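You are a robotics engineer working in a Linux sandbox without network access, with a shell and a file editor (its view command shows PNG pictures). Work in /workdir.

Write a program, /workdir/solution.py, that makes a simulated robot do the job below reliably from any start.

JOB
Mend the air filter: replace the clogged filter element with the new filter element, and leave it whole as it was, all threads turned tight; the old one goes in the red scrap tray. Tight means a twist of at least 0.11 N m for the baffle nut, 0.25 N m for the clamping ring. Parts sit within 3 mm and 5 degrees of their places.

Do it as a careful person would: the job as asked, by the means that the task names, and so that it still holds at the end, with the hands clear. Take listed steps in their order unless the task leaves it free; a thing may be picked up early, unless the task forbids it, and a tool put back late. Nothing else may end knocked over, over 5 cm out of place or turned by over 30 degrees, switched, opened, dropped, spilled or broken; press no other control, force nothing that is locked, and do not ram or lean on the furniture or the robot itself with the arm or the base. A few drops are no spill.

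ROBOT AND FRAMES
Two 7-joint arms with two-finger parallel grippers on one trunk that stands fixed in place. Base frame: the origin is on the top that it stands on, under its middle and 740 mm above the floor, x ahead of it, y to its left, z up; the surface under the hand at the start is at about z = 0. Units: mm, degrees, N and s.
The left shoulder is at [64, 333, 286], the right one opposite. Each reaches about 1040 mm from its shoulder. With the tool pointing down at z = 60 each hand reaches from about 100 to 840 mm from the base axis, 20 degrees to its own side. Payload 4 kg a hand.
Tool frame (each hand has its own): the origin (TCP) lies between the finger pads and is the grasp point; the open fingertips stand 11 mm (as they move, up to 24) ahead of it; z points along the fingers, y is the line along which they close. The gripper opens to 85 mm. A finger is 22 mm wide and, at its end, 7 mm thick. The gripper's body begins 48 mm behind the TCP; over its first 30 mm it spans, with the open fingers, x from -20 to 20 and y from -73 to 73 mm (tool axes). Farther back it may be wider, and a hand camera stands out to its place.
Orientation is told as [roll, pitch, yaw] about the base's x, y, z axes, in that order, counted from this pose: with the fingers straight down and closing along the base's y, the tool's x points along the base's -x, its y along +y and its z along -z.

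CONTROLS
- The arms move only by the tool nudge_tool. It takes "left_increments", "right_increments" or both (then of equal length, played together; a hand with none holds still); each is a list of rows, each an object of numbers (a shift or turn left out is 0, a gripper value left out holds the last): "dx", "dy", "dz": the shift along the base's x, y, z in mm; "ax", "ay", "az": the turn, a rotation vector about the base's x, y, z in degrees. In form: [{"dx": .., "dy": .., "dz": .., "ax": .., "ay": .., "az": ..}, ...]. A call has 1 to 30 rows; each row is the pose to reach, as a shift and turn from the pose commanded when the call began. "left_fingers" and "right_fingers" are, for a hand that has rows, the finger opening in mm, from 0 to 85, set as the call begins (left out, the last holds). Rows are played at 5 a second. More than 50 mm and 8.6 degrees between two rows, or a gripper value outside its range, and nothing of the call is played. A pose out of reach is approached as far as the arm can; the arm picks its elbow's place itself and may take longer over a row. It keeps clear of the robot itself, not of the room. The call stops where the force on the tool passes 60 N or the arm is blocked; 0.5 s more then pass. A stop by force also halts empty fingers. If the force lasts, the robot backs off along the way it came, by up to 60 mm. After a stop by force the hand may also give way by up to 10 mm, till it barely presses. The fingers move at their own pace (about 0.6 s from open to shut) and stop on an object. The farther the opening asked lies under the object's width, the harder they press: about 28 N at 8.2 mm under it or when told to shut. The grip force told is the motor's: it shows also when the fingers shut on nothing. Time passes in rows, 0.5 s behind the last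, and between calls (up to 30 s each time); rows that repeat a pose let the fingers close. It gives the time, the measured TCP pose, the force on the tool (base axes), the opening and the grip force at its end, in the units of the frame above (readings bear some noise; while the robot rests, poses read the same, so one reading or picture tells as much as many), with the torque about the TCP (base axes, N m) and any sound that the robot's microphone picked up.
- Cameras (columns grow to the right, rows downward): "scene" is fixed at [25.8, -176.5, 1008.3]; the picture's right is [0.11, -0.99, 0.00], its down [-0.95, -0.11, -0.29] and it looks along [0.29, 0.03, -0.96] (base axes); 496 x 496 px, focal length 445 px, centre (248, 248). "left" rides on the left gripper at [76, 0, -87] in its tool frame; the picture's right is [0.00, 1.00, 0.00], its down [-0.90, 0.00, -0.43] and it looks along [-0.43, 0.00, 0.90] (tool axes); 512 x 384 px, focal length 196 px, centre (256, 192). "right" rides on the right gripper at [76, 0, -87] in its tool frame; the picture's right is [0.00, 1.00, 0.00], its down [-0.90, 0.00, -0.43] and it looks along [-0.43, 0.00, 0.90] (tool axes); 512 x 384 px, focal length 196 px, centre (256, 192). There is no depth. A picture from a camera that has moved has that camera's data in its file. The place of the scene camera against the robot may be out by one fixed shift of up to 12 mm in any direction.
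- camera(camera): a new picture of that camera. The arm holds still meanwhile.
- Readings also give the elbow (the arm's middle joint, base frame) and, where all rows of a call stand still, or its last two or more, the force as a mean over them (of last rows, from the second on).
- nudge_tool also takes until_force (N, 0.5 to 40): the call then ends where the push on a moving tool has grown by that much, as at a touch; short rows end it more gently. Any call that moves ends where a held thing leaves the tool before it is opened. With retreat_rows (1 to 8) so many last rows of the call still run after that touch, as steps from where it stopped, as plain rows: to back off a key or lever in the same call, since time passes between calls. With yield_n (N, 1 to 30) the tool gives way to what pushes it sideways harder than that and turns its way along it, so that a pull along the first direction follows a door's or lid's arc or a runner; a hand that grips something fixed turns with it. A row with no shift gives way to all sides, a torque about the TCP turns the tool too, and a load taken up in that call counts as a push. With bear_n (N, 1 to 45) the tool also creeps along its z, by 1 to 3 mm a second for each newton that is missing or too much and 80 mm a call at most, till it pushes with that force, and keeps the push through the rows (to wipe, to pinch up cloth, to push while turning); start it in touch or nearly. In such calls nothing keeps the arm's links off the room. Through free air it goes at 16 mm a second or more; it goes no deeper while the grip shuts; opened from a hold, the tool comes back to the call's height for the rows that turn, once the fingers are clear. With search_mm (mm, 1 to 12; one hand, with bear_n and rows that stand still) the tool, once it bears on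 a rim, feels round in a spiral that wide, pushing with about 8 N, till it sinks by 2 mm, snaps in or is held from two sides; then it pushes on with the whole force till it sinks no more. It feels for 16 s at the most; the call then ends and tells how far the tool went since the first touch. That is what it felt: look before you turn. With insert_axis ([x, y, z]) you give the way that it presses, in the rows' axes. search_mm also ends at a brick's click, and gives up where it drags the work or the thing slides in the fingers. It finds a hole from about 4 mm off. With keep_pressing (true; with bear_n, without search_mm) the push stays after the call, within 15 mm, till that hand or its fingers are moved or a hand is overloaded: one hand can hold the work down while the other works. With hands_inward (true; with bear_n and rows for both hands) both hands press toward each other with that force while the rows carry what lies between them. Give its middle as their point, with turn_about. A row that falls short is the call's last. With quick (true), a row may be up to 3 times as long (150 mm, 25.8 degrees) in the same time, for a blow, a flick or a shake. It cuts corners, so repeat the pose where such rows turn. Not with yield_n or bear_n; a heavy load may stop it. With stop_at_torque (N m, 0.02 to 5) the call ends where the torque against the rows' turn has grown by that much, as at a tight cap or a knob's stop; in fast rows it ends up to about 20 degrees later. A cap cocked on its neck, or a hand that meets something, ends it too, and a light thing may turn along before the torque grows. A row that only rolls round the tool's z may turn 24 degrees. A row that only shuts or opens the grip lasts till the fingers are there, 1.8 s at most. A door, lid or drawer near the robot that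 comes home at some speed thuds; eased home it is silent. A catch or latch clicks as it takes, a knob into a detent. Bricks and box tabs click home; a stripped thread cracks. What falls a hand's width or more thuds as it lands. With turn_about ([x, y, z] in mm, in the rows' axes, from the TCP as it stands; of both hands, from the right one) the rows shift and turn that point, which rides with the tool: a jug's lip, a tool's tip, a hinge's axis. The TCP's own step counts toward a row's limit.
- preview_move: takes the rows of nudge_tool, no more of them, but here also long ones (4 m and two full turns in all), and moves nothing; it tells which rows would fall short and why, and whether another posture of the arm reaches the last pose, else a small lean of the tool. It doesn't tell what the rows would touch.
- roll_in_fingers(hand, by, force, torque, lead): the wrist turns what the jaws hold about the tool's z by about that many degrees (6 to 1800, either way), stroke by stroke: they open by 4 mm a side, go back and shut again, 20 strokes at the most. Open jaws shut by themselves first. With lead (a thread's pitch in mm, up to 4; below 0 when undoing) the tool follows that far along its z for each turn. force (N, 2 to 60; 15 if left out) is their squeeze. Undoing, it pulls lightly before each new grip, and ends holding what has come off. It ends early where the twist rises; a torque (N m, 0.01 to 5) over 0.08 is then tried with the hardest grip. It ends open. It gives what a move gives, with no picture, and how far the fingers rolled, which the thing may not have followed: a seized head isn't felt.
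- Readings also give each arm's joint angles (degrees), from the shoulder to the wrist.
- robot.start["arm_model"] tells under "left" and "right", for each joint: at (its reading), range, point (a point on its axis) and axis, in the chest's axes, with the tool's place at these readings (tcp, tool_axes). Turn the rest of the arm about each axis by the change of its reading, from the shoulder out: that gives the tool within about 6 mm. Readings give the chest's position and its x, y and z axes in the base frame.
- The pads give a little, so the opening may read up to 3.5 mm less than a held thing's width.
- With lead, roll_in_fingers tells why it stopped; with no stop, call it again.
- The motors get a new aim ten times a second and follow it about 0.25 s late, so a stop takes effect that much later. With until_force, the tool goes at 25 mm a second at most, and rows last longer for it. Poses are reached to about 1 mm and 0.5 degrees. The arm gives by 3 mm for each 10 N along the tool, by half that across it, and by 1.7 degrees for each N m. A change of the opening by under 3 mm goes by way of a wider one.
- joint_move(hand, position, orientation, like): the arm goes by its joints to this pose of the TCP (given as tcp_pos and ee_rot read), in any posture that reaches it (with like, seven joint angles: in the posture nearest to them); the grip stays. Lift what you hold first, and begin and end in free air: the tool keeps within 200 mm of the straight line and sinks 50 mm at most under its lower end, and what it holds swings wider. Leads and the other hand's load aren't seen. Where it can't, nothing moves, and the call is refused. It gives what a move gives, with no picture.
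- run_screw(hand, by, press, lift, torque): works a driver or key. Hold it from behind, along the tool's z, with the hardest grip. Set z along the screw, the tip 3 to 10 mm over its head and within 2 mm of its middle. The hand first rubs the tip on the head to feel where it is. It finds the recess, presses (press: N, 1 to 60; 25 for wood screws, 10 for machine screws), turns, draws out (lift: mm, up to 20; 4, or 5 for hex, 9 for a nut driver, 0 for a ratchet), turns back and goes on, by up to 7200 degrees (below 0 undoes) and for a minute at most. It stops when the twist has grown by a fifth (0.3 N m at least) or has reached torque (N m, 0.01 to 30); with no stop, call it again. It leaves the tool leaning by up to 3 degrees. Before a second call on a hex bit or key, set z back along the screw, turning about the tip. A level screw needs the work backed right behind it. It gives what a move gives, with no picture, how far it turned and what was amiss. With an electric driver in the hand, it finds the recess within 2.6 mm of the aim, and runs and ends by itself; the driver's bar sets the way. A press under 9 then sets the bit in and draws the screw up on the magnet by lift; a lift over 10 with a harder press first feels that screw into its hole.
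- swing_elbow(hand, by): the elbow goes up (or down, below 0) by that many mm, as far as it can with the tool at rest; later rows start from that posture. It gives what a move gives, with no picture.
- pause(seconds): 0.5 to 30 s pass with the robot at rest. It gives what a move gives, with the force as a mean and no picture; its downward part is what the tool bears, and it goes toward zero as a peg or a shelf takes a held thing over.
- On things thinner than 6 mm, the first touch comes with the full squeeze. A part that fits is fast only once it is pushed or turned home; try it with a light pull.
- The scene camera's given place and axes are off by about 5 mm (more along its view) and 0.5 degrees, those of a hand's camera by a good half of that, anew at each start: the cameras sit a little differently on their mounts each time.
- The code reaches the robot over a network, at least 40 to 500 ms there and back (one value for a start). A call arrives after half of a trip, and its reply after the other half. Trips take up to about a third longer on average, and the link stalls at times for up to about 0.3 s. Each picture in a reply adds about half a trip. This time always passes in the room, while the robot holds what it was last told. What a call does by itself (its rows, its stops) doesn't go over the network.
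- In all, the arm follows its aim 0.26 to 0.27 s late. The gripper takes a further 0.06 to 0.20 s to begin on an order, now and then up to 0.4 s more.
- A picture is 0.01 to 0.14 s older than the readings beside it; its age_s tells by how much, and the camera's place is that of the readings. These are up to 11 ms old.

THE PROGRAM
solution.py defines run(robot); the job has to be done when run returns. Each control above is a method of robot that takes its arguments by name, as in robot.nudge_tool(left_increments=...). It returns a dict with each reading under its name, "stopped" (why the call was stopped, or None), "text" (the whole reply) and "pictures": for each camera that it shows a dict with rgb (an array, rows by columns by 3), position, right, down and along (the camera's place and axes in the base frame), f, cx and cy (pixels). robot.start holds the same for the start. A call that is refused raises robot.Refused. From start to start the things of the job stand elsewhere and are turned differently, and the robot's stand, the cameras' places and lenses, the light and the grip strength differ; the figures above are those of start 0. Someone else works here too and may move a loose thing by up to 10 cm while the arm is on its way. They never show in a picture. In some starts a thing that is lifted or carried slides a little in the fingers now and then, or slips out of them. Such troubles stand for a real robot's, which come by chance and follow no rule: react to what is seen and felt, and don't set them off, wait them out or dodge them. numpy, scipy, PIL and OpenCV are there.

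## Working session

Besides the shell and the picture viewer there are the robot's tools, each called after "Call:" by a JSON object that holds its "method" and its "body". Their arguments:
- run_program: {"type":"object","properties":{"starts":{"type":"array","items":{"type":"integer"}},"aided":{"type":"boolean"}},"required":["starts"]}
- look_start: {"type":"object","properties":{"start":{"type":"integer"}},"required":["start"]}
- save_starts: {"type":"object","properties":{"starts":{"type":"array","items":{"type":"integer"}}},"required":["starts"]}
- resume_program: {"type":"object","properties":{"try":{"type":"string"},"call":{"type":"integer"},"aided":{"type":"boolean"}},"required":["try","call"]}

Start 0 reads:
time_s: 0.0
left_tcp_pos: [375.0, -25.4, 447.5]
left_ee_rot: [-0.1, -0.1, 0.0]
left_force: [0.5, 0.4, 0.8]
left_ft_torque: [-0.01, 0.02, -0.02]
left_width: 85.3
left_gripper_force: 0.1
left_joint angles: [50.4, 24.1, 4.2, 49.7, -1.8, 106.1, 133.0]
left_elbow: [170.9, 202.5, 669.0]
right_tcp_pos: [350.6, -459.2, 367.1]
right_ee_rot: [0.0, 0.0, 0.0]
right_force: [-0.3, 0.1, -0.4]
right_ft_torque: [-0.02, -0.02, 0.04]
right_width: 85.0
right_gripper_force: 0.0
right_joint angles: [-20.5, 0.5, 3.8, 94.9, 0.0, 84.5, -155.7]
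right_elbow: [61.0, -336.6, 706.7]
chest position: [0.2, 0.1, 285.7]
chest axes: [[1.0, 0.0, 0.0], [0.0, 1.0, 0.0], [0.0, 0.0, 1.0]]
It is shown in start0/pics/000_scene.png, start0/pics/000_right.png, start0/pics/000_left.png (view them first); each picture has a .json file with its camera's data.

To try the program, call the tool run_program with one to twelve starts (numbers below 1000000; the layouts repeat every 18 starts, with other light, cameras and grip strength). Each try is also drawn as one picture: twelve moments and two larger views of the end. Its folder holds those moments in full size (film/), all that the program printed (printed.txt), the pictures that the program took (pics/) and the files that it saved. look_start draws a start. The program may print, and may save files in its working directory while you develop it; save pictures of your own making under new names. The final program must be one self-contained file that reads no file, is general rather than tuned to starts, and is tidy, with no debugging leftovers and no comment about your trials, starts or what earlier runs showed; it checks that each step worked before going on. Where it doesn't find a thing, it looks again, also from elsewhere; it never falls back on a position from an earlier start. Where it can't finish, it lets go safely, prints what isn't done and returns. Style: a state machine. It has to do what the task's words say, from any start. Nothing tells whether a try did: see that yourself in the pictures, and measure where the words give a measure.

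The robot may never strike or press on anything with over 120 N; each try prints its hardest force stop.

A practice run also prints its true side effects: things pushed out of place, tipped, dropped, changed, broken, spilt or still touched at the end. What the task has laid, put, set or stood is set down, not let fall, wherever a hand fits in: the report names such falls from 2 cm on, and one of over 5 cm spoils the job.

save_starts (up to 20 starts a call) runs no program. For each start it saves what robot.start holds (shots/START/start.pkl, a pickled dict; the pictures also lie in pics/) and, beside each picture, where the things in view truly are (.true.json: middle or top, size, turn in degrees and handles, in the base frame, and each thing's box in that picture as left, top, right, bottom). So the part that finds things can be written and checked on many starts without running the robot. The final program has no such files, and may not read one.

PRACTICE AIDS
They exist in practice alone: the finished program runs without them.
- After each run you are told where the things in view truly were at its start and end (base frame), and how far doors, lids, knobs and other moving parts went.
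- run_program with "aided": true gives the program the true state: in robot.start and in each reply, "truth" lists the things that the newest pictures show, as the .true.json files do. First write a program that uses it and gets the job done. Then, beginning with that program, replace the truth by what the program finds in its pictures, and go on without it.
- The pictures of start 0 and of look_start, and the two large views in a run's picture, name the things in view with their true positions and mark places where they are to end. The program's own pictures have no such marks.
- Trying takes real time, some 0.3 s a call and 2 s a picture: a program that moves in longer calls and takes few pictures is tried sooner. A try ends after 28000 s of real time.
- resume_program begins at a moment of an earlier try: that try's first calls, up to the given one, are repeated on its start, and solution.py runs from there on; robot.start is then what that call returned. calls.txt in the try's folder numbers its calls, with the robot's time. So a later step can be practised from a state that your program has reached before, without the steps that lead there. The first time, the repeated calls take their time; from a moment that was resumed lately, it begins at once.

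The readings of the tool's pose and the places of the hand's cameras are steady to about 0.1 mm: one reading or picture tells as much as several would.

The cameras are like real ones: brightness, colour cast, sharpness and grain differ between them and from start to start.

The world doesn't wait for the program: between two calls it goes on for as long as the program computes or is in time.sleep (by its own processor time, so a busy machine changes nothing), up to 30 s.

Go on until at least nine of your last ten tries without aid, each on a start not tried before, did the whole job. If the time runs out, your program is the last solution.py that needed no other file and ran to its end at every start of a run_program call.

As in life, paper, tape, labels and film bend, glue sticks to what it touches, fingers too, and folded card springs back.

```bash
cd /workdir; ls -laR . | head -50; cat start0/pics/*.json; nproc; free -g; python3 -c "import sys, cv2, scipy, numpy; print(sys.version, cv2.__version__, scipy.__version__, numpy.__version__)"
```

```text
.:
total 16
drwxr-xr-x  4 agent agent 4096 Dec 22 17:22 .
drwxr-xr-x 22 root  root  4096 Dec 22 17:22 ..
drwxr-xr-x  2 agent agent 4096 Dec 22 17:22 pics
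drwxr-xr-x  3 agent agent 4096 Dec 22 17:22 start0

./pics:
total 8
drwxr-xr-x 2 agent agent 4096 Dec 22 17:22 .
drwxr-xr-x 4 agent agent 4096 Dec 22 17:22 ..

./start0:
total 12
drwxr-xr-x 3 agent agent 4096 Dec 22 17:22 .
drwxr-xr-x 4 agent agent 4096 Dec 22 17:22 ..
drwxr-xr-x 2 agent agent 4096 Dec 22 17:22 pics

./start0/pics:
total 880
drwxr-xr-x 2 agent agent   4096 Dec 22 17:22 .
drwxr-xr-x 3 agent agent   4096 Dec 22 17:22 ..
-rw-r--r-- 1 agent agent    193 Jan  1  1970 000_left.json
-rw-r--r-- 1 agent agent 277709 Jan  1  1970 000_left.png
-rw-r--r-- 1 agent agent    193 Jan  1  1970 000_right.json
-rw-r--r-- 1 agent agent 253922 Jan  1  1970 000_right.png
-rw-r--r-- 1 agent agent    196 Jan  1  1970 000_scene.json
-rw-r--r-- 1 agent agent 345025 Jan  1  1970 000_scene.png
{"position": [298.7, -24.6, 535.0], "right": [0.0005, 1.0, -0.0016], "down": [0.9026, 0.0003, 0.4304], "along": [0.4304, -0.0017, -0.9026], "f": 196.1, "cx": 256.0, "cy": 192.0, "age_s": 0.046}{"position": [273.8, -459.1, 453.9], "right": [0.0005, 1.0, -0.0002], "down": [0.903, -0.0005, 0.4296], "along": [0.4296, -0.0004, -0.903], "f": 196.1, "cx": 256.0, "cy": 192.0, "age_s": 0.043}{"position": [25.8, -176.5, 1008.3], "right": [0.1141, -0.9935, 0.0], "down": [-0.9506, -0.1092, -0.2904], "along": [0.2885, 0.0331, -0.9569], "f": 445.4, "cx": 248.0, "cy": 248.0, "age_s": 0.048}2
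               total        used        free      shared  buff/cache   available
Mem:               3           0           3           0           0           3
Swap:              0           0           0
3.13.15 (main, Aug  5 2026, 12:25:43) [GCC 15.3.0] 4.12.0 1.16.1 2.3.5
```

View /workdir/start0/pics/000_scene.png

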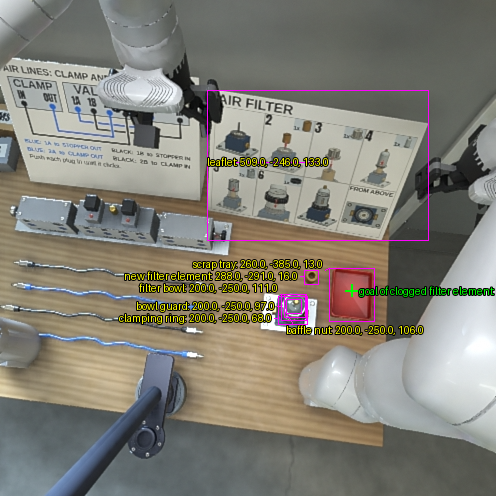

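View /workdir/start0/pics/000_left.png

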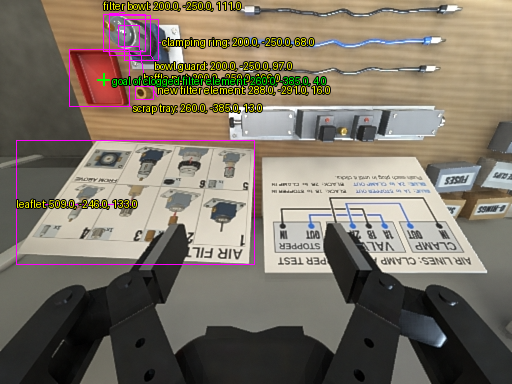

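View /workdir/start0/pics/000_right.png

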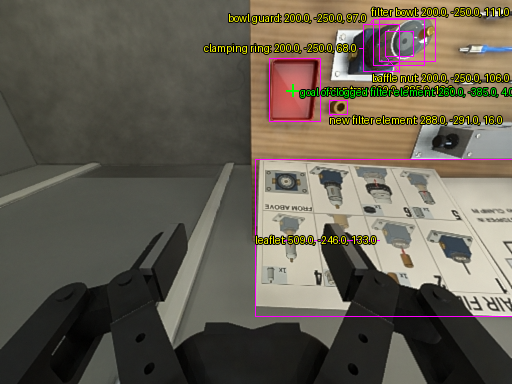

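Call:
{"method": "save_starts", "body": {"starts": [0,1,2,3,4,5,6,7,8,9,10,11,12,13,14,15,16,17]}}

```text
shots/0: start.pkl, pics/000_scene.true.json, pics/000_right.true.json, pics/000_left.true.json
shots/1: start.pkl, pics/000_scene.true.json, pics/000_right.true.json, pics/000_left.true.json
shots/2: start.pkl, pics/000_scene.true.json, pics/000_right.true.json, pics/000_left.true.json
shots/3: start.pkl, pics/000_scene.true.json, pics/000_right.true.json, pics/000_left.true.json
shots/4: start.pkl, pics/000_scene.true.json, pics/000_right.true.json, pics/000_left.true.json
shots/5: start.pkl, pics/000_scene.true.json, pics/000_right.true.json, pics/000_left.true.json
shots/6: start.pkl, pics/000_scene.true.json, pics/000_right.true.json, pics/000_left.true.json
shots/7: start.pkl, pics/000_scene.true.json, pics/000_right.true.json, pics/000_left.true.json
shots/8: start.pkl, pics/000_scene.true.json, pics/000_right.true.json, pics/000_left.true.json
shots/9: start.pkl, pics/000_scene.true.json, pics/000_right.true.json, pics/000_left.true.json
shots/10: start.pkl, pics/000_scene.true.json, pics/000_right.true.json, pics/000_left.true.json
shots/11: start.pkl, pics/000_scene.true.json, pics/000_right.true.json, pics/000_left.true.json
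shots/12: start.pkl, pics/000_scene.true.json, pics/000_right.true.json, pics/000_left.true.json
shots/13: start.pkl, pics/000_scene.true.json, pics/000_right.true.json, pics/000_left.true.json
shots/14: start.pkl, pics/000_scene.true.json, pics/000_right.true.json, pics/000_left.true.json
shots/15: start.pkl, pics/000_scene.true.json, pics/000_right.true.json, pics/000_left.true.json
shots/16: start.pkl, pics/000_scene.true.json, pics/000_right.true.json, pics/000_left.true.json
shots/17: start.pkl, pics/000_scene.true.json, pics/000_right.true.json, pics/000_left.true.json
```

```bash
cd /workdir; ls -R shots/0; for f in shots/0/pics/*.true.json; do echo $f; cat $f; echo; done; python3 -c "
import pickle
d=pickle.load(open('shots/0/start.pkl','rb'))
for k,v in d.items():
    if k=='pictures':
        for c,p in v.items(): print(c,{a:(b if a!='rgb' else b.shape) for a,b in p.items()})
    else: print(k,':',v)
"
```

```text
shots/0:
pics
start.pkl

shots/0/pics:
000_left.json
000_left.png
000_left.true.json
000_right.json
000_right.png
000_right.true.json
000_scene.json
000_scene.png
000_scene.true.json
shots/0/pics/000_left.true.json
{"time_s": 0.0, "things": [{"name": "new filter element", "centre": [288.0, -291.0, 16.0], "size": [26.0, 26.0, 32.0], "yaw": 36.0, "tilt": 0, "foot_top_z": [0.0, 32.0], "box": [135, 86, 153, 99]}, {"name": "filter bowl", "centre": [200.0, -250.0, 111.0], "size": [51.0, 51.0, 102.0], "yaw": -90.0, "tilt": 0, "foot_top_z": [60.0, 162.0], "box": [103, 14, 145, 51]}, {"name": "bowl guard", "centre": [200.0, -250.0, 97.0], "size": [51.0, 51.0, 52.0], "yaw": -90.0, "tilt": 0, "foot_top_z": [71.0, 123.0], "box": [109, 15, 150, 55]}, {"name": "baffle nut", "centre": [200.0, -250.0, 106.0], "size": [31.0, 31.0, 20.0], "yaw": -90.0, "tilt": 0, "foot_top_z":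 [96.0, 116.0], "box": [118, 25, 139, 46]}, {"name": "clamping ring", "centre": [200.0, -250.0, 68.0], "size": [60.0, 60.0, 19.0], "yaw": -90.0, "tilt": 0, "foot_top_z": [59.0, 78.0], "box": [124, 19, 158, 60]}, {"name": "red scrap tray", "top": [260.0, -385.0, 4.0], "size": [84.0, 104.0], "yaw": -90.0}, {"name": "scrap tray", "centre": [260.0, -385.0, 13.0], "size": [90.0, 110.0, 25.0], "yaw": -90.0, "tilt": 0, "foot_top_z": [0.0, 25.0], "box": [69, 49, 129, 106]}, {"name": "leaflet", "centre": [509.0, -246.0, 133.0], "size": [420.0, 193.0, 265.0], "yaw": -93.0, "tilt": 0, "foot_top_z": [0.0, 265.0], "box": [16, 140, 254, 264]}]}
shots/0/pics/000_right.true.json
{"time_s": 0.0, "things": [{"name": "new filter element", "centre": [288.0, -291.0, 16.0], "size": [26.0, 26.0, 32.0], "yaw": 36.0, "tilt": 0, "foot_top_z": [0.0, 32.0], "box": [329, 100, 347, 114]}, {"name": "filter bowl", "centre": [200.0, -250.0, 111.0], "size": [51.0, 51.0, 102.0], "yaw": -90.0, "tilt": 0, "foot_top_z": [60.0, 162.0], "box": [379, 18, 435, 61]}, {"name": "bowl guard", "centre": [200.0, -250.0, 97.0], "size": [51.0, 51.0, 52.0], "yaw": -90.0, "tilt": 0, "foot_top_z": [71.0, 123.0], "box": [373, 19, 424, 65]}, {"name": "baffle nut", "centre": [200.0, -250.0, 106.0], "size": [31.0, 31.0, 20.0], "yaw": -90.0, "tilt": 0, "foot_top_z": [96.0, 116.0], "box": [385, 31, 413, 56]}, {"name": "clamping ring", "centre": [200.0, -250.0, 68.0], "size": [60.0, 60.0, 19.0], "yaw": -90.0, "tilt": 0, "foot_top_z": [59.0, 78.0], "box": [363, 24, 399, 71]}, {"name": "red scrap tray", "top": [260.0, -385.0, 4.0], "size": [84.0, 104.0], "yaw": -90.0}, {"name": "scrap tray", "centre": [260.0, -385.0, 13.0], "size": [90.0, 110.0, 25.0], "yaw": -90.0, "tilt": 0, "foot_top_z": [0.0, 25.0], "box": [269, 58, 320, 121]},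 {"name": "leaflet", "centre": [509.0, -246.0, 133.0], "size": [420.0, 193.0, 265.0], "yaw": -93.0, "tilt": 0, "foot_top_z": [0.0, 265.0], "box": [255, 159, 512, 316]}]}
shots/0/pics/000_scene.true.json
{"time_s": 0.0, "things": [{"name": "new filter element", "centre": [288.0, -291.0, 16.0], "size": [26.0, 26.0, 32.0], "yaw": 36.0, "tilt": 0, "foot_top_z": [0.0, 32.0], "box": [304, 270, 318, 284]}, {"name": "filter bowl", "centre": [200.0, -250.0, 111.0], "size": [51.0, 51.0, 102.0], "yaw": -90.0, "tilt": 0, "foot_top_z": [60.0, 162.0], "box": [284, 294, 305, 317]}, {"name": "bowl guard", "centre": [200.0, -250.0, 97.0], "size": [51.0, 51.0, 52.0], "yaw": -90.0, "tilt": 0, "foot_top_z": [71.0, 123.0], "box": [281, 294, 306, 320]}, {"name": "baffle nut", "centre": [200.0, -250.0, 106.0], "size": [31.0, 31.0, 20.0], "yaw": -90.0, "tilt": 0, "foot_top_z": [96.0, 116.0], "box": [286, 299, 301, 313]}, {"name": "clamping ring", "centre": [200.0, -250.0, 68.0], "size": [60.0, 60.0, 19.0], "yaw": -90.0, "tilt": 0, "foot_top_z": [59.0, 78.0], "box": [278, 296, 307, 324]}, {"name": "red scrap tray", "top": [260.0, -385.0, 4.0], "size": [84.0, 104.0], "yaw": -90.0}, {"name": "scrap tray", "centre": [260.0, -385.0, 13.0], "size": [90.0, 110.0, 25.0], "yaw": -90.0, "tilt": 0, "foot_top_z": [0.0, 25.0], "box": [329, 268, 374, 321]}, {"name": "leaflet", "centre": [509.0, -246.0, 133.0], "size": [420.0, 193.0, 265.0], "yaw": -93.0, "tilt": 0, "foot_top_z": [0.0, 265.0], "box": [207, 90, 428, 240]}]}
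stopped : None
text : time_s: 0.0
left_tcp_pos: [375.0, -25.4, 447.5]
left_ee_rot: [-0.1, -0.1, 0.0]
left_force: [0.5, 0.4, 0.8]
left_ft_torque: [-0.01, 0.02, -0.02]
left_width: 85.3
left_gripper_force: 0.1
left_joint angles: [50.4, 24.1, 4.2, 49.7, -1.8, 106.1, 133.0]
left_elbow: [170.9, 202.5, 669.0]
right_tcp_pos: [350.6, -459.2, 367.1]
right_ee_rot: [0.0, 0.0, 0.0]
right_force: [-0.3, 0.1, -0.4]
right_ft_torque: [-0.02, -0.02, 0.04]
right_width: 85.0
right_gripper_force: 0.0
right_joint angles: [-20.5, 0.5, 3.8, 94.9, 0.0, 84.5, -155.7]
right_elbow: [61.0, -336.6, 706.7]
chest position: [0.2, 0.1, 285.7]
chest axes: [[1.0, 0.0, 0.0], [0.0, 1.0, 0.0], [0.0, 0.0, 1.0]]
time_s : 0.0
left_tcp_pos : [375.0, -25.4, 447.5]
left_ee_rot : [-0.1, -0.1, 0.0]
left_force : [0.5, 0.4, 0.8]
left_ft_torque : [-0.01, 0.02, -0.02]
left_width : 85.3
left_gripper_force : 0.1
left_joint angles : [50.4, 24.1, 4.2, 49.7, -1.8, 106.1, 133.0]
left_elbow : [170.9, 202.5, 669.0]
right_tcp_pos : [350.6, -459.2, 367.1]
right_ee_rot : [0.0, 0.0, 0.0]
right_force : [-0.3, 0.1, -0.4]
right_ft_torque : [-0.02, -0.02, 0.04]
right_width : 85.0
right_gripper_force : 0.0
right_joint angles : [-20.5, 0.5, 3.8, 94.9, 0.0, 84.5, -155.7]
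right_elbow : [61.0, -336.6, 706.7]
chest position : [0.2, 0.1, 285.7]
chest axes : [[1.0, 0.0, 0.0], [0.0, 1.0, 0.0], [0.0, 0.0, 1.0]]
scene {'position': array([  25.8, -176.5, 1008.3]), 'right': array([ 0.1141, -0.9935,  0.    ]), 'down': array([-0.9506, -0.1092, -0.2904]), 'along': array([ 0.2885,  0.0331, -0.9569]), 'f': 445.4, 'cx': 248.0, 'cy': 248.0, 'age_s': 0.048, 'rgb': (496, 496, 3)}
right {'position': array([ 273.8, -459.1,  453.9]), 'right': array([ 5.e-04,  1.e+00, -2.e-04]), 'down': array([ 9.030e-01, -5.000e-04,  4.296e-01]), 'along': array([ 4.296e-01, -4.000e-04, -9.030e-01]), 'f': 196.1, 'cx': 256.0, 'cy': 192.0, 'age_s': 0.043, 'rgb': (384, 512, 3)}
left {'position': array([298.7, -24.6, 535. ]), 'right': array([ 5.0e-04,  1.0e+00, -1.6e-03]), 'down': array([9.026e-01, 3.000e-04, 4.304e-01]), 'along': array([ 0.4304, -0.0017, -0.9026]), 'f': 196.1, 'cx': 256.0, 'cy': 192.0, 'age_s': 0.046, 'rgb': (384, 512, 3)}
arm_model : {'left': {'at': [50.37, 24.15, 4.2, 49.71, -1.8, 106.11, 132.95], 'range': [[-175.0, 175.0], [-126.0, 126.0], [-175.0, 175.0], [2.0, 145.0], [-175.0, 175.0], [-117.0, 117.0], [-175.0, 175.0]], 'point': [[60.0, 330.0, -128.3], [64.1, 333.4, 0.0], [123.9, 271.2, 192.0], [174.2, 200.5, 383.8], [306.0, 49.7, 441.7], [375.2, -24.9, 471.3], [375.2, -25.2, 303.8]], 'axis': [[0.0, 0.0, -1.0], [0.7702, 0.6378, 0.0], [0.2609, -0.3151, 0.9125], [0.7255, 0.6876, 0.03], [0.6545, -0.7028, 0.2789], [0.7318, 0.6815, -0.0002], [0.0009, -0.0012, -1.0]], 'slides': [False, False, False, False, False, False, False], 'tcp': [375.3, -25.4, 161.8], 'tool_axes': [[-1.0, -0.0001, -0.0009], [-0.0001, 1.0, -0.0012], [0.0009, -0.0012, -1.0]]}, 'right': {'at': [-20.48, 0.53, 3.78, 94.94, -0.04, 84.52, -155.74], 'range': [[-175.0, 175.0], [-126.0, 126.0], [-175.0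, 175.0], [2.0, 145.0], [-175.0, 175.0], [-117.0, 117.0], [-175.0, 175.0]], 'point': [[60.0, -330.0, -128.3], [58.1, -335.0, 0.0], [57.7, -341.7, 210.4], [62.2, -336.6, 420.8], [253.9, -416.0, 400.9], [350.2, -459.2, 390.8], [350.2, -459.0, 223.3]], 'axis': [[0.0, 0.0, 1.0], [0.3498, 0.9368, 0.0], [-0.0087, 0.0033, -1.0], [0.4109, 0.9117, -0.0006], [-0.9075, 0.4091, 0.0954], [0.4109, 0.9117, 0.0001], [-0.0001, 0.0, 1.0]], 'slides': [False, False, False, False, False, False, False], 'tcp': [350.3, -459.0, 81.3], 'tool_axes': [[-1.0, 0.0, -0.0001], [0.0, 1.0, 0.0], [0.0001, 0.0, -1.0]]}}
```

```bash
cd /workdir; python3 -c "
import pickle,json
for s in range(18):
    d=pickle.load(open(f'shots/{s}/start.pkl','rb'))
    th={}
    for c in ['scene','left','right']:
        for t in json.load(open(f'shots/{s}/pics/000_{c}.true.json'))['things']: th[t['name']]=t
    print(s,'L',d['left_tcp_pos'],d['left_ee_rot'],'R',d['right_tcp_pos'],d['right_ee_rot'],'chest',d['chest position'], 'cam',d['pictures']['scene']['position'],d['pictures']['scene']['f'],d['pictures']['right']['f'])
    for n,t in th.items(): print('    ',n,t.get('centre',t.get('top')),t['size'],t['yaw'],t.get('foot_top_z'))
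"
python3 -c "
from PIL import Image
import numpy as np
W=Image.new('RGB',(496*4,496*3))
for s in range(12):
    W.paste(Image.open(f'/workdir/shots/{s}/pics/000_scene.png'),(496*(s%4),496*(s//4)))
W.save('/tmp/m.png')
"
```

```text
0 L [375.0, -25.4, 447.5] [-0.1, -0.1, 0.0] R [350.6, -459.2, 367.1] [0.0, 0.0, 0.0] chest [0.2, 0.1, 285.7] cam [  25.8 -176.5 1008.3] 445.4 196.1
     new filter element [288.0, -291.0, 16.0] [26.0, 26.0, 32.0] 36.0 [0.0, 32.0]
     filter bowl [200.0, -250.0, 111.0] [51.0, 51.0, 102.0] -90.0 [60.0, 162.0]
     bowl guard [200.0, -250.0, 97.0] [51.0, 51.0, 52.0] -90.0 [71.0, 123.0]
     baffle nut [200.0, -250.0, 106.0] [31.0, 31.0, 20.0] -90.0 [96.0, 116.0]
     clamping ring [200.0, -250.0, 68.0] [60.0, 60.0, 19.0] -90.0 [59.0, 78.0]
     red scrap tray [260.0, -385.0, 4.0] [84.0, 104.0] -90.0 None
     scrap tray [260.0, -385.0, 13.0] [90.0, 110.0, 25.0] -90.0 [0.0, 25.0]
     leaflet [509.0, -246.0, 133.0] [420.0, 193.0, 265.0] -93.0 [0.0, 265.0]
1 L [453.7, -76.3, 380.1] [-0.1, 0.0, 0.1] R [367.8, -508.6, 337.9] [0.0, 0.0, 0.0] chest [0.1, 0.0, 285.8] cam [ -19.9 -132.6  980.8] 681.4 196.1
     new filter element [299.0, -264.0, 16.0] [26.0, 26.0, 32.0] 162.0 [0.0, 32.0]
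     filter bowl [200.0, -250.0, 111.0] [51.0, 51.0, 102.0] -90.0 [60.0, 162.0]
     bowl guard [200.0, -250.0, 97.0] [51.0, 51.0, 52.0] -90.0 [71.0, 123.0]
     baffle nut [200.0, -250.0, 106.0] [31.0, 31.0, 20.0] -90.0 [96.0, 116.0]
     clamping ring [200.0, -250.0, 68.0] [60.0, 60.0, 19.0] -90.0 [59.0, 78.0]
     clogged filter element [200.0, -250.0, 80.0] [26.0, 26.0, 32.0] -90.0 [64.0, 96.0]
     red scrap tray [260.0, -385.0, 4.0] [84.0, 104.0] -90.0 None
     leaflet [518.0, -241.0, 133.0] [420.0, 193.0, 265.0] -90.0 [0.0, 265.0]
     scrap tray [260.0, -385.0, 13.0] [90.0, 110.0, 25.0] -90.0 [0.0, 25.0]
     piping chart [544.0, 200.0, 133.0] [420.0, 193.0, 265.0] -90.0 [0.0, 265.0]
     black tube plug [241.0, -44.0, 7.0] [14.0, 16.0, 48.0] -90.0 [0.0, 14.0]
2 L [374.1, -39.1, 447.0] [0.0, 0.0, 0.0] R [328.5, -432.6, 445.2] [0.0, 0.0, 0.0] chest [0.1, 0.3, 286.0] cam [-128.5  -78.6  974.7] 515.0 196.1
     new filter element [116.0, -214.0, 16.0] [26.0, 26.0, 32.0] 102.0 [0.0, 32.0]
     filter bowl [200.0, -250.0, 111.0] [51.0, 51.0, 102.0] -90.0 [60.0, 162.0]
     bowl guard [200.0, -250.0, 97.0] [51.0, 51.0, 52.0] -90.0 [71.0, 123.0]
     baffle nut [200.0, -250.0, 106.0] [31.0, 31.0, 20.0] -90.0 [96.0, 116.0]
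     clamping ring [200.0, -250.0, 68.0] [60.0, 60.0, 19.0] -90.0 [59.0, 78.0]
     red scrap tray [260.0, -385.0, 4.0] [84.0, 104.0] -90.0 None
     scrap tray [260.0, -385.0, 13.0] [90.0, 110.0, 25.0] -90.0 [0.0, 25.0]
     leaflet [530.0, -256.0, 133.0] [420.0, 193.0, 265.0] -91.0 [0.0, 265.0]
3 L [459.2, -23.6, 400.6] [0.0, 0.0, 0.0] R [401.8, -444.8, 368.4] [-0.1, -0.1, 0.1] chest [0.1, -0.1, 285.7] cam [-115.4   61.3 1316.1] 681.4 196.1
     new filter element [172.0, -130.0, 16.0] [26.0, 26.0, 32.0] -137.0 [0.0, 32.0]
     filter bowl [200.0, -250.0, 111.0] [51.0, 51.0, 102.0] -90.0 [60.0, 162.0]
     bowl guard [200.0, -250.0, 97.0] [51.0, 51.0, 52.0] -90.0 [71.0, 123.0]
     baffle nut [200.0, -250.0, 106.0] [31.0, 31.0, 20.0] -90.0 [96.0, 116.0]
     clamping ring [200.0, -250.0, 68.0] [60.0, 60.0, 19.0] -90.0 [59.0, 78.0]
     clogged filter element [200.0, -250.0, 80.0] [26.0, 26.0, 32.0] -90.0 [64.0, 96.0]
     red scrap tray [260.0, -385.0, 4.0] [84.0, 104.0] -90.0 None
     leaflet [516.0, -252.0, 133.0] [420.0, 193.0, 265.0] -91.0 [0.0, 265.0]
     scrap tray [260.0, -385.0, 13.0] [90.0, 110.0, 25.0] -90.0 [0.0, 25.0]
     piping chart [544.0, 200.0, 133.0] [420.0, 193.0, 265.0] -90.0 [0.0, 265.0]
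4 L [374.0, -41.6, 447.1] [0.0, 0.0, 0.0] R [386.3, -555.1, 403.7] [0.0, 0.0, 0.0] chest [0.2, 0.1, 285.9] cam [-166.8  -31.1 1307.2] 681.4 196.1
     new filter element [267.0, -163.0, 16.0] [26.0, 26.0, 32.0] 8.0 [0.0, 32.0]
     filter bowl [200.0, -250.0, 111.0] [51.0, 51.0, 102.0] -90.0 [60.0, 162.0]
     bowl guard [200.0, -250.0, 97.0] [51.0, 51.0, 52.0] -90.0 [71.0, 123.0]
     baffle nut [200.0, -250.0, 106.0] [31.0, 31.0, 20.0] -90.0 [96.0, 116.0]
     clamping ring [200.0, -250.0, 68.0] [60.0, 60.0, 19.0] -90.0 [59.0, 78.0]
     red scrap tray [260.0, -385.0, 4.0] [84.0, 104.0] -90.0 None
     leaflet [533.0, -253.0, 133.0] [420.0, 193.0, 265.0] -91.0 [0.0, 265.0]
5 L [374.6, -33.9, 447.0] [0.0, 0.0, 0.0] R [349.3, -521.2, 354.9] [0.0, 0.0, 0.0] chest [0.0, 0.0, 285.9] cam [  36.9 -148.  1011.7] 620.4 196.1
     new filter element [346.0, -195.0, 16.0] [26.0, 26.0, 32.0] -116.0 [0.0, 32.0]
     filter bowl [200.0, -250.0, 111.0] [51.0, 51.0, 102.0] -90.0 [60.0, 162.0]
     bowl guard [200.0, -250.0, 97.0] [51.0, 51.0, 52.0] -90.0 [71.0, 123.0]
     baffle nut [200.0, -250.0, 106.0] [31.0, 31.0, 20.0] -90.0 [96.0, 116.0]
     clamping ring [200.0, -250.0, 68.0] [60.0, 60.0, 19.0] -90.0 [59.0, 78.0]
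     clogged filter element [200.0, -250.0, 80.0] [26.0, 26.0, 32.0] -90.0 [64.0, 96.0]
     red scrap tray [260.0, -385.0, 4.0] [84.0, 104.0] -90.0 None
     scrap tray [260.0, -385.0, 13.0] [90.0, 110.0, 25.0] -90.0 [0.0, 25.0]
     leaflet [537.0, -258.0, 133.0] [420.0, 193.0, 265.0] -90.0 [0.0, 265.0]
6 L [373.6, -47.3, 447.1] [0.0, 0.0, 0.0] R [391.2, -490.1, 366.1] [0.0, 0.0, 0.0] chest [0.0, -0.1, 285.9] cam [ -77.   -79.  1002.3] 613.1 196.1
     new filter element [95.0, -235.0, 16.0] [26.0, 26.0, 32.0] -46.0 [0.0, 32.0]
     filter bowl [200.0, -250.0, 111.0] [51.0, 51.0, 102.0] -90.0 [60.0, 162.0]
     bowl guard [200.0, -250.0, 97.0] [51.0, 51.0, 52.0] -90.0 [71.0, 123.0]
     baffle nut [200.0, -250.0, 106.0] [31.0, 31.0, 20.0] -90.0 [96.0, 116.0]
     clamping ring [200.0, -250.0, 68.0] [60.0, 60.0, 19.0] -90.0 [59.0, 78.0]
     clogged filter element [200.0, -250.0, 80.0] [26.0, 26.0, 32.0] -90.0 [64.0, 96.0]
     red scrap tray [260.0, -385.0, 4.0] [84.0, 104.0] -90.0 None
     leaflet [530.0, -258.0, 133.0] [420.0, 193.0, 265.0] -89.0 [0.0, 265.0]
     scrap tray [260.0, -385.0, 13.0] [90.0, 110.0, 25.0] -90.0 [0.0, 25.0]
7 L [375.8, -7.2, 447.0] [0.0, 0.0, 0.0] R [305.6, -449.7, 418.4] [0.0, 0.0, 0.0] chest [-0.3, -0.1, 285.6] cam [  30.1 -202.9 1018.4] 491.2 196.1
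     new filter element [300.0, -283.0, 16.0] [26.0, 26.0, 32.0] 77.0 [0.0, 32.0]
     filter bowl [200.0, -300.0, 111.0] [51.0, 51.0, 102.0] -90.0 [60.0, 162.0]
     bowl guard [200.0, -300.0, 97.0] [51.0, 51.0, 52.0] -90.0 [71.0, 123.0]
     baffle nut [200.0, -300.0, 106.0] [31.0, 31.0, 20.0] -90.0 [96.0, 116.0]
     clamping ring [200.0, -300.0, 68.0] [60.0, 60.0, 19.0] -90.0 [59.0, 78.0]
     red scrap tray [260.0, -435.0, 4.0] [84.0, 104.0] -90.0 None
     scrap tray [260.0, -435.0, 13.0] [90.0, 110.0, 25.0] -90.0 [0.0, 25.0]
     leaflet [527.0, -299.0, 133.0] [420.0, 193.0, 265.0] -89.0 [0.0, 265.0]
     piping chart [544.0, 150.0, 133.0] [420.0, 193.0, 265.0] -90.0 [0.0, 265.0]
8 L [454.5, -70.1, 390.0] [0.0, 0.0, 0.0] R [380.2, -498.6, 416.9] [0.0, 0.0, 0.0] chest [0.2, -0.1, 285.8] cam [  -8.6 -191.6  999.4] 524.2 196.1
     new filter element [239.0, -307.0, 16.0] [26.0, 26.0, 32.0] 140.0 [0.0, 32.0]
     filter bowl [200.0, -200.0, 111.0] [51.0, 51.0, 102.0] -90.0 [60.0, 162.0]
     bowl guard [200.0, -200.0, 97.0] [51.0, 51.0, 52.0] -90.0 [71.0, 123.0]
     baffle nut [200.0, -200.0, 106.0] [31.0, 31.0, 20.0] -90.0 [96.0, 116.0]
     clamping ring [200.0, -200.0, 68.0] [60.0, 60.0, 19.0] -90.0 [59.0, 78.0]
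     red scrap tray [309.0, -193.0, 4.0] [84.0, 104.0] -27.0 None
     leaflet [515.0, -194.0, 133.0] [420.0, 193.0, 265.0] -91.0 [0.0, 265.0]
     scrap tray [309.0, -193.0, 13.0] [90.0, 110.0, 25.0] -27.0 [0.0, 25.0]
     black tube plug [241.0, 6.0, 7.0] [14.0, 16.0, 48.0] -90.0 [0.0, 14.0]
9 L [373.5, -47.9, 442.2] [-0.1, 0.0, 0.1] R [321.1, -438.0, 435.3] [0.0, 0.0, 0.0] chest [0.1, 0.1, 285.7] cam [  30.6 -136.4  985.3] 553.6 196.1
     new filter element [344.0, -152.0, 16.0] [26.0, 26.0, 32.0] 50.0 [0.0, 32.0]
     filter bowl [200.0, -250.0, 111.0] [51.0, 51.0, 102.0] -90.0 [60.0, 162.0]
     bowl guard [200.0, -250.0, 97.0] [51.0, 51.0, 52.0] -90.0 [71.0, 123.0]
     baffle nut [200.0, -250.0, 106.0] [31.0, 31.0, 20.0] -90.0 [96.0, 116.0]
     clamping ring [200.0, -250.0, 68.0] [60.0, 60.0, 19.0] -90.0 [59.0, 78.0]
     red scrap tray [260.0, -385.0, 4.0] [84.0, 104.0] -90.0 None
     scrap tray [260.0, -385.0, 13.0] [90.0, 110.0, 25.0] -90.0 [0.0, 25.0]
     leaflet [527.0, -254.0, 133.0] [420.0, 193.0, 265.0] -90.0 [0.0, 265.0]
10 L [371.8, -57.9, 447.1] [0.0, 0.0, 0.0] R [321.8, -437.8, 434.4] [0.0, 0.0, 0.0] chest [0.2, -0.1, 285.7] cam [-72.6 258.7 876.4] 491.7 196.1
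     new filter element [74.0, -202.0, 16.0] [26.0, 26.0, 32.0] -51.0 [0.0, 32.0]
     filter bowl [200.0, -200.0, 111.0] [51.0, 51.0, 102.0] -90.0 [60.0, 162.0]
     bowl guard [200.0, -200.0, 97.0] [51.0, 51.0, 52.0] -90.0 [71.0, 123.0]
     baffle nut [200.0, -200.0, 106.0] [31.0, 31.0, 20.0] -90.0 [96.0, 116.0]
     clamping ring [200.0, -200.0, 68.0] [60.0, 60.0, 19.0] -90.0 [59.0, 78.0]
     red scrap tray [260.0, -335.0, 4.0] [84.0, 104.0] -90.0 None
     leaflet [529.0, -195.0, 133.0] [420.0, 193.0, 265.0] -90.0 [0.0, 265.0]
     scrap tray [260.0, -335.0, 13.0] [90.0, 110.0, 25.0] -90.0 [0.0, 25.0]
11 L [458.2, -39.9, 369.4] [0.0, 0.0, 0.0] R [318.7, -486.2, 401.6] [0.0, 0.0, 0.0] chest [-0.2, 0.0, 285.8] cam [ -17.9 -147.7  990.4] 632.4 196.1
     new filter element [244.0, -170.0, 16.0] [26.0, 26.0, 32.0] 180.0 [0.0, 32.0]
     filter bowl [200.0, -300.0, 111.0] [51.0, 51.0, 102.0] -90.0 [60.0, 162.0]
     bowl guard [200.0, -300.0, 97.0] [51.0, 51.0, 52.0] -90.0 [71.0, 123.0]
     baffle nut [200.0, -300.0, 106.0] [31.0, 31.0, 20.0] -90.0 [96.0, 116.0]
     clamping ring [200.0, -300.0, 68.0] [60.0, 60.0, 19.0] -90.0 [59.0, 78.0]
     red scrap tray [260.0, -435.0, 4.0] [84.0, 104.0] -90.0 None
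     piping chart [544.0, 150.0, 133.0] [420.0, 193.0, 265.0] -90.0 [0.0, 265.0]
     leaflet [514.0, -306.0, 133.0] [420.0, 193.0, 265.0] -90.0 [0.0, 265.0]
     scrap tray [260.0, -435.0, 13.0] [90.0, 110.0, 25.0] -90.0 [0.0, 25.0]
     black tube plug [241.0, -94.0, 7.0] [14.0, 16.0, 48.0] -90.0 [0.0, 14.0]
12 L [375.9, -8.8, 447.3] [0.0, 0.0, 0.0] R [333.9, -497.1, 410.7] [0.0, 0.0, 0.0] chest [0.0, 0.1, 285.9] cam [  13.9 -199.6 1020.3] 508.0 196.1
     new filter element [293.0, -229.0, 16.0] [26.0, 26.0, 32.0] 10.0 [0.0, 32.0]
     filter bowl [200.0, -250.0, 111.0] [51.0, 51.0, 102.0] -90.0 [60.0, 162.0]
     bowl guard [200.0, -250.0, 97.0] [51.0, 51.0, 52.0] -90.0 [71.0, 123.0]
     baffle nut [200.0, -250.0, 106.0] [31.0, 31.0, 20.0] -90.0 [96.0, 116.0]
     clamping ring [200.0, -250.0, 68.0] [60.0, 60.0, 19.0] -90.0 [59.0, 78.0]
     red scrap tray [260.0, -385.0, 4.0] [84.0, 104.0] -90.0 None
     scrap tray [260.0, -385.0, 13.0] [90.0, 110.0, 25.0] -90.0 [0.0, 25.0]
13 L [369.1, -72.6, 429.5] [0.0, 0.0, 0.0] R [397.6, -435.6, 366.6] [-0.1, -0.1, 0.1] chest [0.2, -0.1, 285.9] cam [  24.8  -73.9 1024.2] 598.1 196.1
     new filter element [89.0, -240.0, 16.0] [26.0, 26.0, 32.0] 112.0 [0.0, 32.0]
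     filter bowl [200.0, -250.0, 111.0] [51.0, 51.0, 102.0] -90.0 [60.0, 162.0]
     bowl guard [200.0, -250.0, 97.0] [51.0, 51.0, 52.0] -90.0 [71.0, 123.0]
     baffle nut [200.0, -250.0, 106.0] [31.0, 31.0, 20.0] -90.0 [96.0, 116.0]
     clamping ring [200.0, -250.0, 68.0] [60.0, 60.0, 19.0] -90.0 [59.0, 78.0]
     clogged filter element [200.0, -250.0, 80.0] [26.0, 26.0, 32.0] -90.0 [64.0, 96.0]
     red scrap tray [260.0, -385.0, 4.0] [84.0, 104.0] -90.0 None
     leaflet [531.0, -240.0, 133.0] [420.0, 193.0, 265.0] -90.0 [0.0, 265.0]
     scrap tray [260.0, -385.0, 13.0] [90.0, 110.0, 25.0] -90.0 [0.0, 25.0]
     black tube plug [241.0, -44.0, 7.0] [14.0, 16.0, 48.0] -90.0 [0.0, 14.0]
14 L [373.1, -49.3, 447.1] [0.0, 0.0, 0.0] R [324.6, -489.7, 419.8] [0.0, 0.0, 0.0] chest [-0.1, 0.1, 285.7] cam [   9.7 -236.  1004.9] 488.3 196.1
     new filter element [302.0, -162.0, 16.0] [26.0, 26.0, 32.0] -140.0 [0.0, 32.0]
     filter bowl [200.0, -300.0, 111.0] [51.0, 51.0, 102.0] -90.0 [60.0, 162.0]
     bowl guard [200.0, -300.0, 97.0] [51.0, 51.0, 52.0] -90.0 [71.0, 123.0]
     baffle nut [200.0, -300.0, 106.0] [31.0, 31.0, 20.0] -90.0 [96.0, 116.0]
     clamping ring [200.0, -300.0, 68.0] [60.0, 60.0, 19.0] -90.0 [59.0, 78.0]
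     red scrap tray [314.0, -280.0, 4.0] [84.0, 104.0] 0.0 None
     leaflet [524.0, -310.0, 133.0] [420.0, 193.0, 265.0] -90.0 [0.0, 265.0]
     piping chart [544.0, 150.0, 133.0] [420.0, 193.0, 265.0] -90.0 [0.0, 265.0]
15 L [373.7, -43.2, 447.1] [0.0, 0.0, 0.0] R [397.7, -484.8, 361.2] [0.1, 0.0, 0.0] chest [-0.1, 0.1, 285.8] cam [ -16.6 -142.5 1055.3] 481.7 196.1
     new filter element [39.0, -232.0, 16.0] [26.0, 26.0, 32.0] 23.0 [0.0, 32.0]
     filter bowl [200.0, -250.0, 111.0] [51.0, 51.0, 102.0] -90.0 [60.0, 162.0]
     bowl guard [200.0, -250.0, 97.0] [51.0, 51.0, 52.0] -90.0 [71.0, 123.0]
     baffle nut [200.0, -250.0, 106.0] [31.0, 31.0, 20.0] -90.0 [96.0, 116.0]
     clamping ring [200.0, -250.0, 68.0] [60.0, 60.0, 19.0] -90.0 [59.0, 78.0]
     red scrap tray [260.0, -385.0, 4.0] [84.0, 104.0] -90.0 None
     leaflet [520.0, -245.0, 133.0] [420.0, 193.0, 265.0] -92.0 [0.0, 265.0]
     scrap tray [260.0, -385.0, 13.0] [90.0, 110.0, 25.0] -90.0 [0.0, 25.0]
16 L [376.0, -14.1, 447.1] [0.0, 0.0, 0.0] R [364.3, -510.2, 339.4] [0.0, 0.0, 0.0] chest [0.1, -0.0, 285.8] cam [ 15.1  -6.8 986.9] 610.0 196.1
     new filter element [306.0, -266.0, 16.0] [26.0, 26.0, 32.0] -92.0 [0.0, 32.0]
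     filter bowl [200.0, -350.0, 111.0] [51.0, 51.0, 102.0] -90.0 [60.0, 162.0]
     bowl guard [200.0, -350.0, 97.0] [51.0, 51.0, 52.0] -90.0 [71.0, 123.0]
     baffle nut [200.0, -350.0, 106.0] [31.0, 31.0, 20.0] -90.0 [96.0, 116.0]
     clamping ring [200.0, -350.0, 68.0] [60.0, 60.0, 19.0] -90.0 [59.0, 78.0]
     red scrap tray [260.0, -485.0, 4.0] [84.0, 104.0] -90.0 None
     leaflet [524.0, -349.0, 133.0] [420.0, 193.0, 265.0] -91.0 [0.0, 265.0]
     scrap tray [260.0, -485.0, 13.0] [90.0, 110.0, 25.0] -90.0 [0.0, 25.0]
     piping chart [544.0, 100.0, 133.0] [420.0, 193.0, 265.0] -90.0 [0.0, 265.0]
17 L [454.5, -69.7, 369.4] [0.0, 0.0, 0.0] R [310.8, -445.7, 409.2] [0.0, 0.0, 0.0] chest [-0.1, -0.1, 286.0] cam [   5.2 -112.6  968.7] 677.3 196.1
     new filter element [230.0, -141.0, 16.0] [26.0, 26.0, 32.0] -13.0 [0.0, 32.0]
     filter bowl [200.0, -250.0, 111.0] [51.0, 51.0, 102.0] -90.0 [60.0, 162.0]
     bowl guard [200.0, -250.0, 97.0] [51.0, 51.0, 52.0] -90.0 [71.0, 123.0]
     baffle nut [200.0, -250.0, 106.0] [31.0, 31.0, 20.0] -90.0 [96.0, 116.0]
     clamping ring [200.0, -250.0, 68.0] [60.0, 60.0, 19.0] -90.0 [59.0, 78.0]
     red scrap tray [260.0, -385.0, 4.0] [84.0, 104.0] -90.0 None
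     leaflet [501.0, -248.0, 133.0] [420.0, 193.0, 265.0] -96.0 [0.0, 265.0]
     piping chart [544.0, 200.0, 133.0] [420.0, 193.0, 265.0] -90.0 [0.0, 265.0]
     scrap tray [260.0, -385.0, 13.0] [90.0, 110.0, 25.0] -90.0 [0.0, 25.0]
     black tube plug [241.0, -44.0, 7.0] [14.0, 16.0, 48.0] -90.0 [0.0, 14.0]
     blue tube plug [189.0, -53.0, 7.0] [14.0, 16.0, 48.0] -90.0 [0.0, 14.0]
```

View /tmp/m.png

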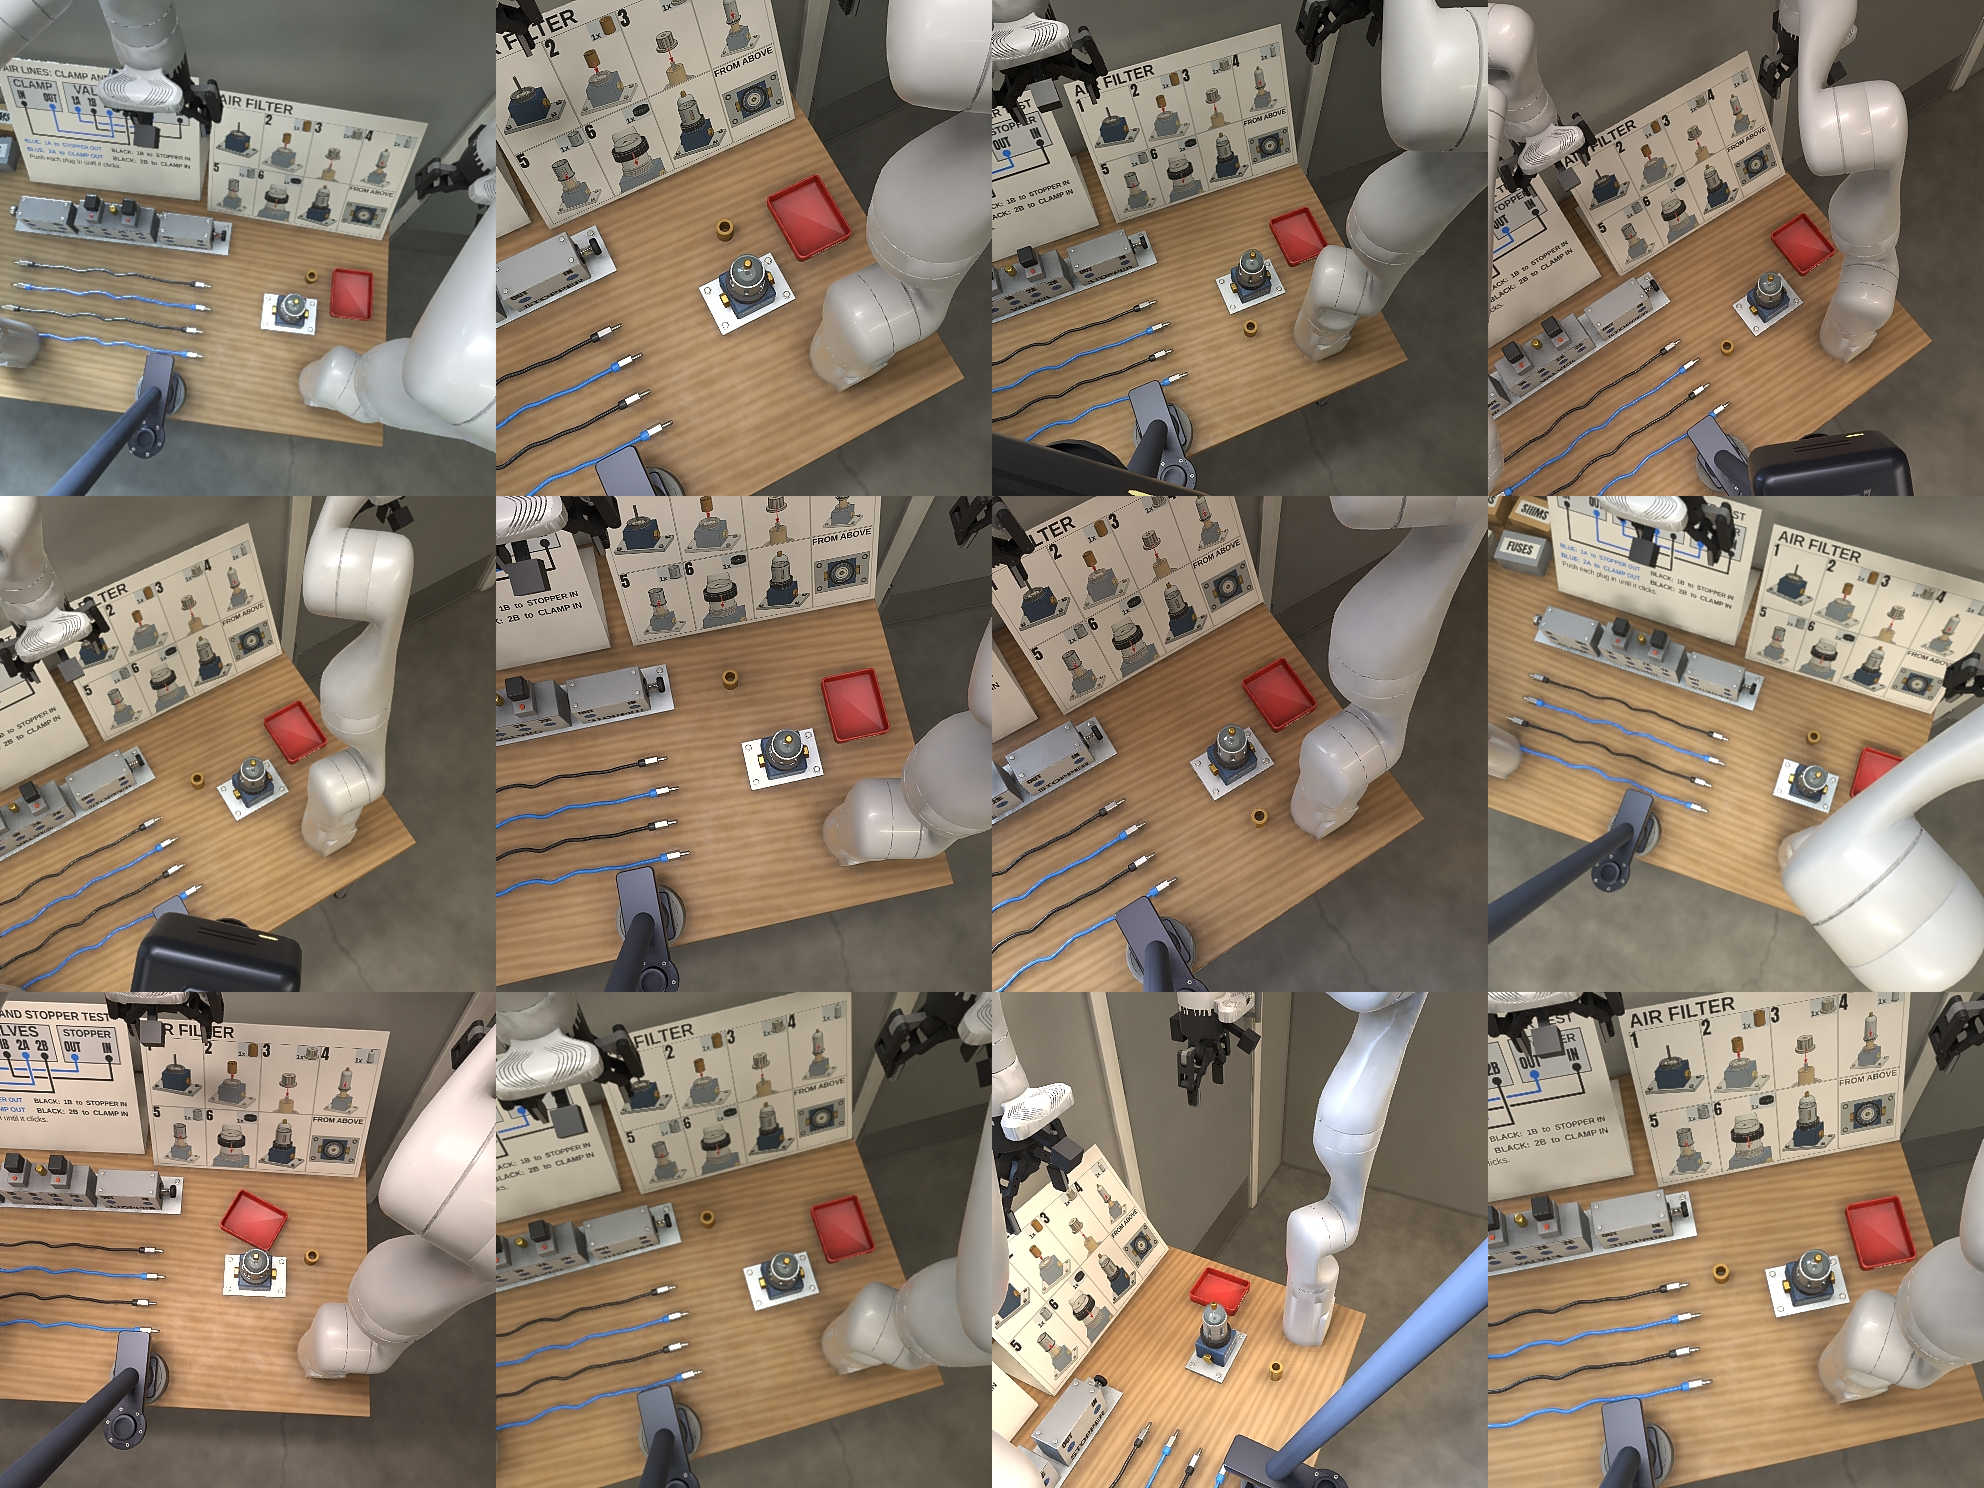

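```bash
mkdir -p /workdir/dev; cd /workdir; cat > dev/base.py <<'EOF'
import numpy as np, math
from scipy.spatial.transform import Rotation as Rot
R0 = np.diag([-1.0, 1.0, -1.0])
def rpy2R(rpy): return Rot.from_euler('xyz', rpy, degrees=True).as_matrix() @ R0
def R2rpy(R): return Rot.from_matrix(R @ R0.T).as_euler('xyz', degrees=True)
class Arm:
    def __init__(s, robot, hand):
        s.r, s.h = robot, hand
        s.last = robot.start
        s.p = np.array(robot.start[hand+'_tcp_pos'], float)
        s.R = rpy2R(robot.start[hand+'_ee_rot'])
    def sync(s, rep=None):
        rep = rep or s.last
        s.p = np.array(rep[s.h+'_tcp_pos'], float); s.R = rpy2R(rep[s.h+'_ee_rot'])
    def rows(s, p, R, step=45, astep=8):
        d = np.array(p, float) - s.p
        rv = Rot.from_matrix(R @ s.R.T).as_rotvec(degrees=True)
        n = max(1, int(math.ceil(max(np.linalg.norm(d)/step, np.linalg.norm(rv)/astep))))
        return [dict(zip(('dx','dy','dz','ax','ay','az'), map(float, np.r_[d, rv]*(i+1)/n))) for i in range(n)]
    def go(s, p, rpy=None, fingers=None, step=45, astep=8, hold=0, **kw):
        R = s.R if rpy is None else rpy2R(rpy)
        rows = s.rows(p, R, step, astep)
        assert len(rows) <= 30, len(rows)
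        rows += [rows[-1]]*hold
        a = {s.h+'_increments': rows}
        if fingers is not None: a[s.h+'_fingers'] = fingers
        s.last = rep = s.r.nudge_tool(**a, **kw)
        if rep['stopped']: print('STOPPED', rep['stopped']); s.sync()
        else: s.p, s.R = np.array(p, float), R
        return rep
    def show(s, tag=''):
        r = s.last; h = s.h
        print(tag, 't', r['time_s'], r[h+'_tcp_pos'], r[h+'_ee_rot'], 'F', r[h+'_force'], 'T', r[h+'_ft_torque'], 'w', r[h+'_width'], r[h+'_gripper_force'], 'J', r[h+'_joint angles'], r['stopped'])
EOF
cat > dev/e1.py <<'EOF'
def run(robot):
    L = Arm(robot, 'left')
    r = L.go([380, -250, 300], [0, 0, 0]); print(r['text']); print(r.keys(), r['pictures'].keys())
    for p, rpy in [([420, -150, 200], [0, -25, 0]), ([420, -340, 200], [0, -25, 0]), ([400, -340, 110], [0, -25, 0]), ([400, -150, 110], [0, -25, 0]), ([330,-150,250],[0,0,0]),
                   ([200, -250, 250], [0, 0, 0]), ([200, -250, 195], [0, 0, 0]), ([200, -250, 195], [0, 0, -90]),
                   ([200, -170, 195], [-30, 0, -90]),]:
        r = L.go(p, rpy); L.show()
        r = robot.camera(camera='left')
    print(r['text'])
    print(r['truth'])
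EOF
cat dev/base.py dev/e1.py > solution.py
```

```text
(no output)
```

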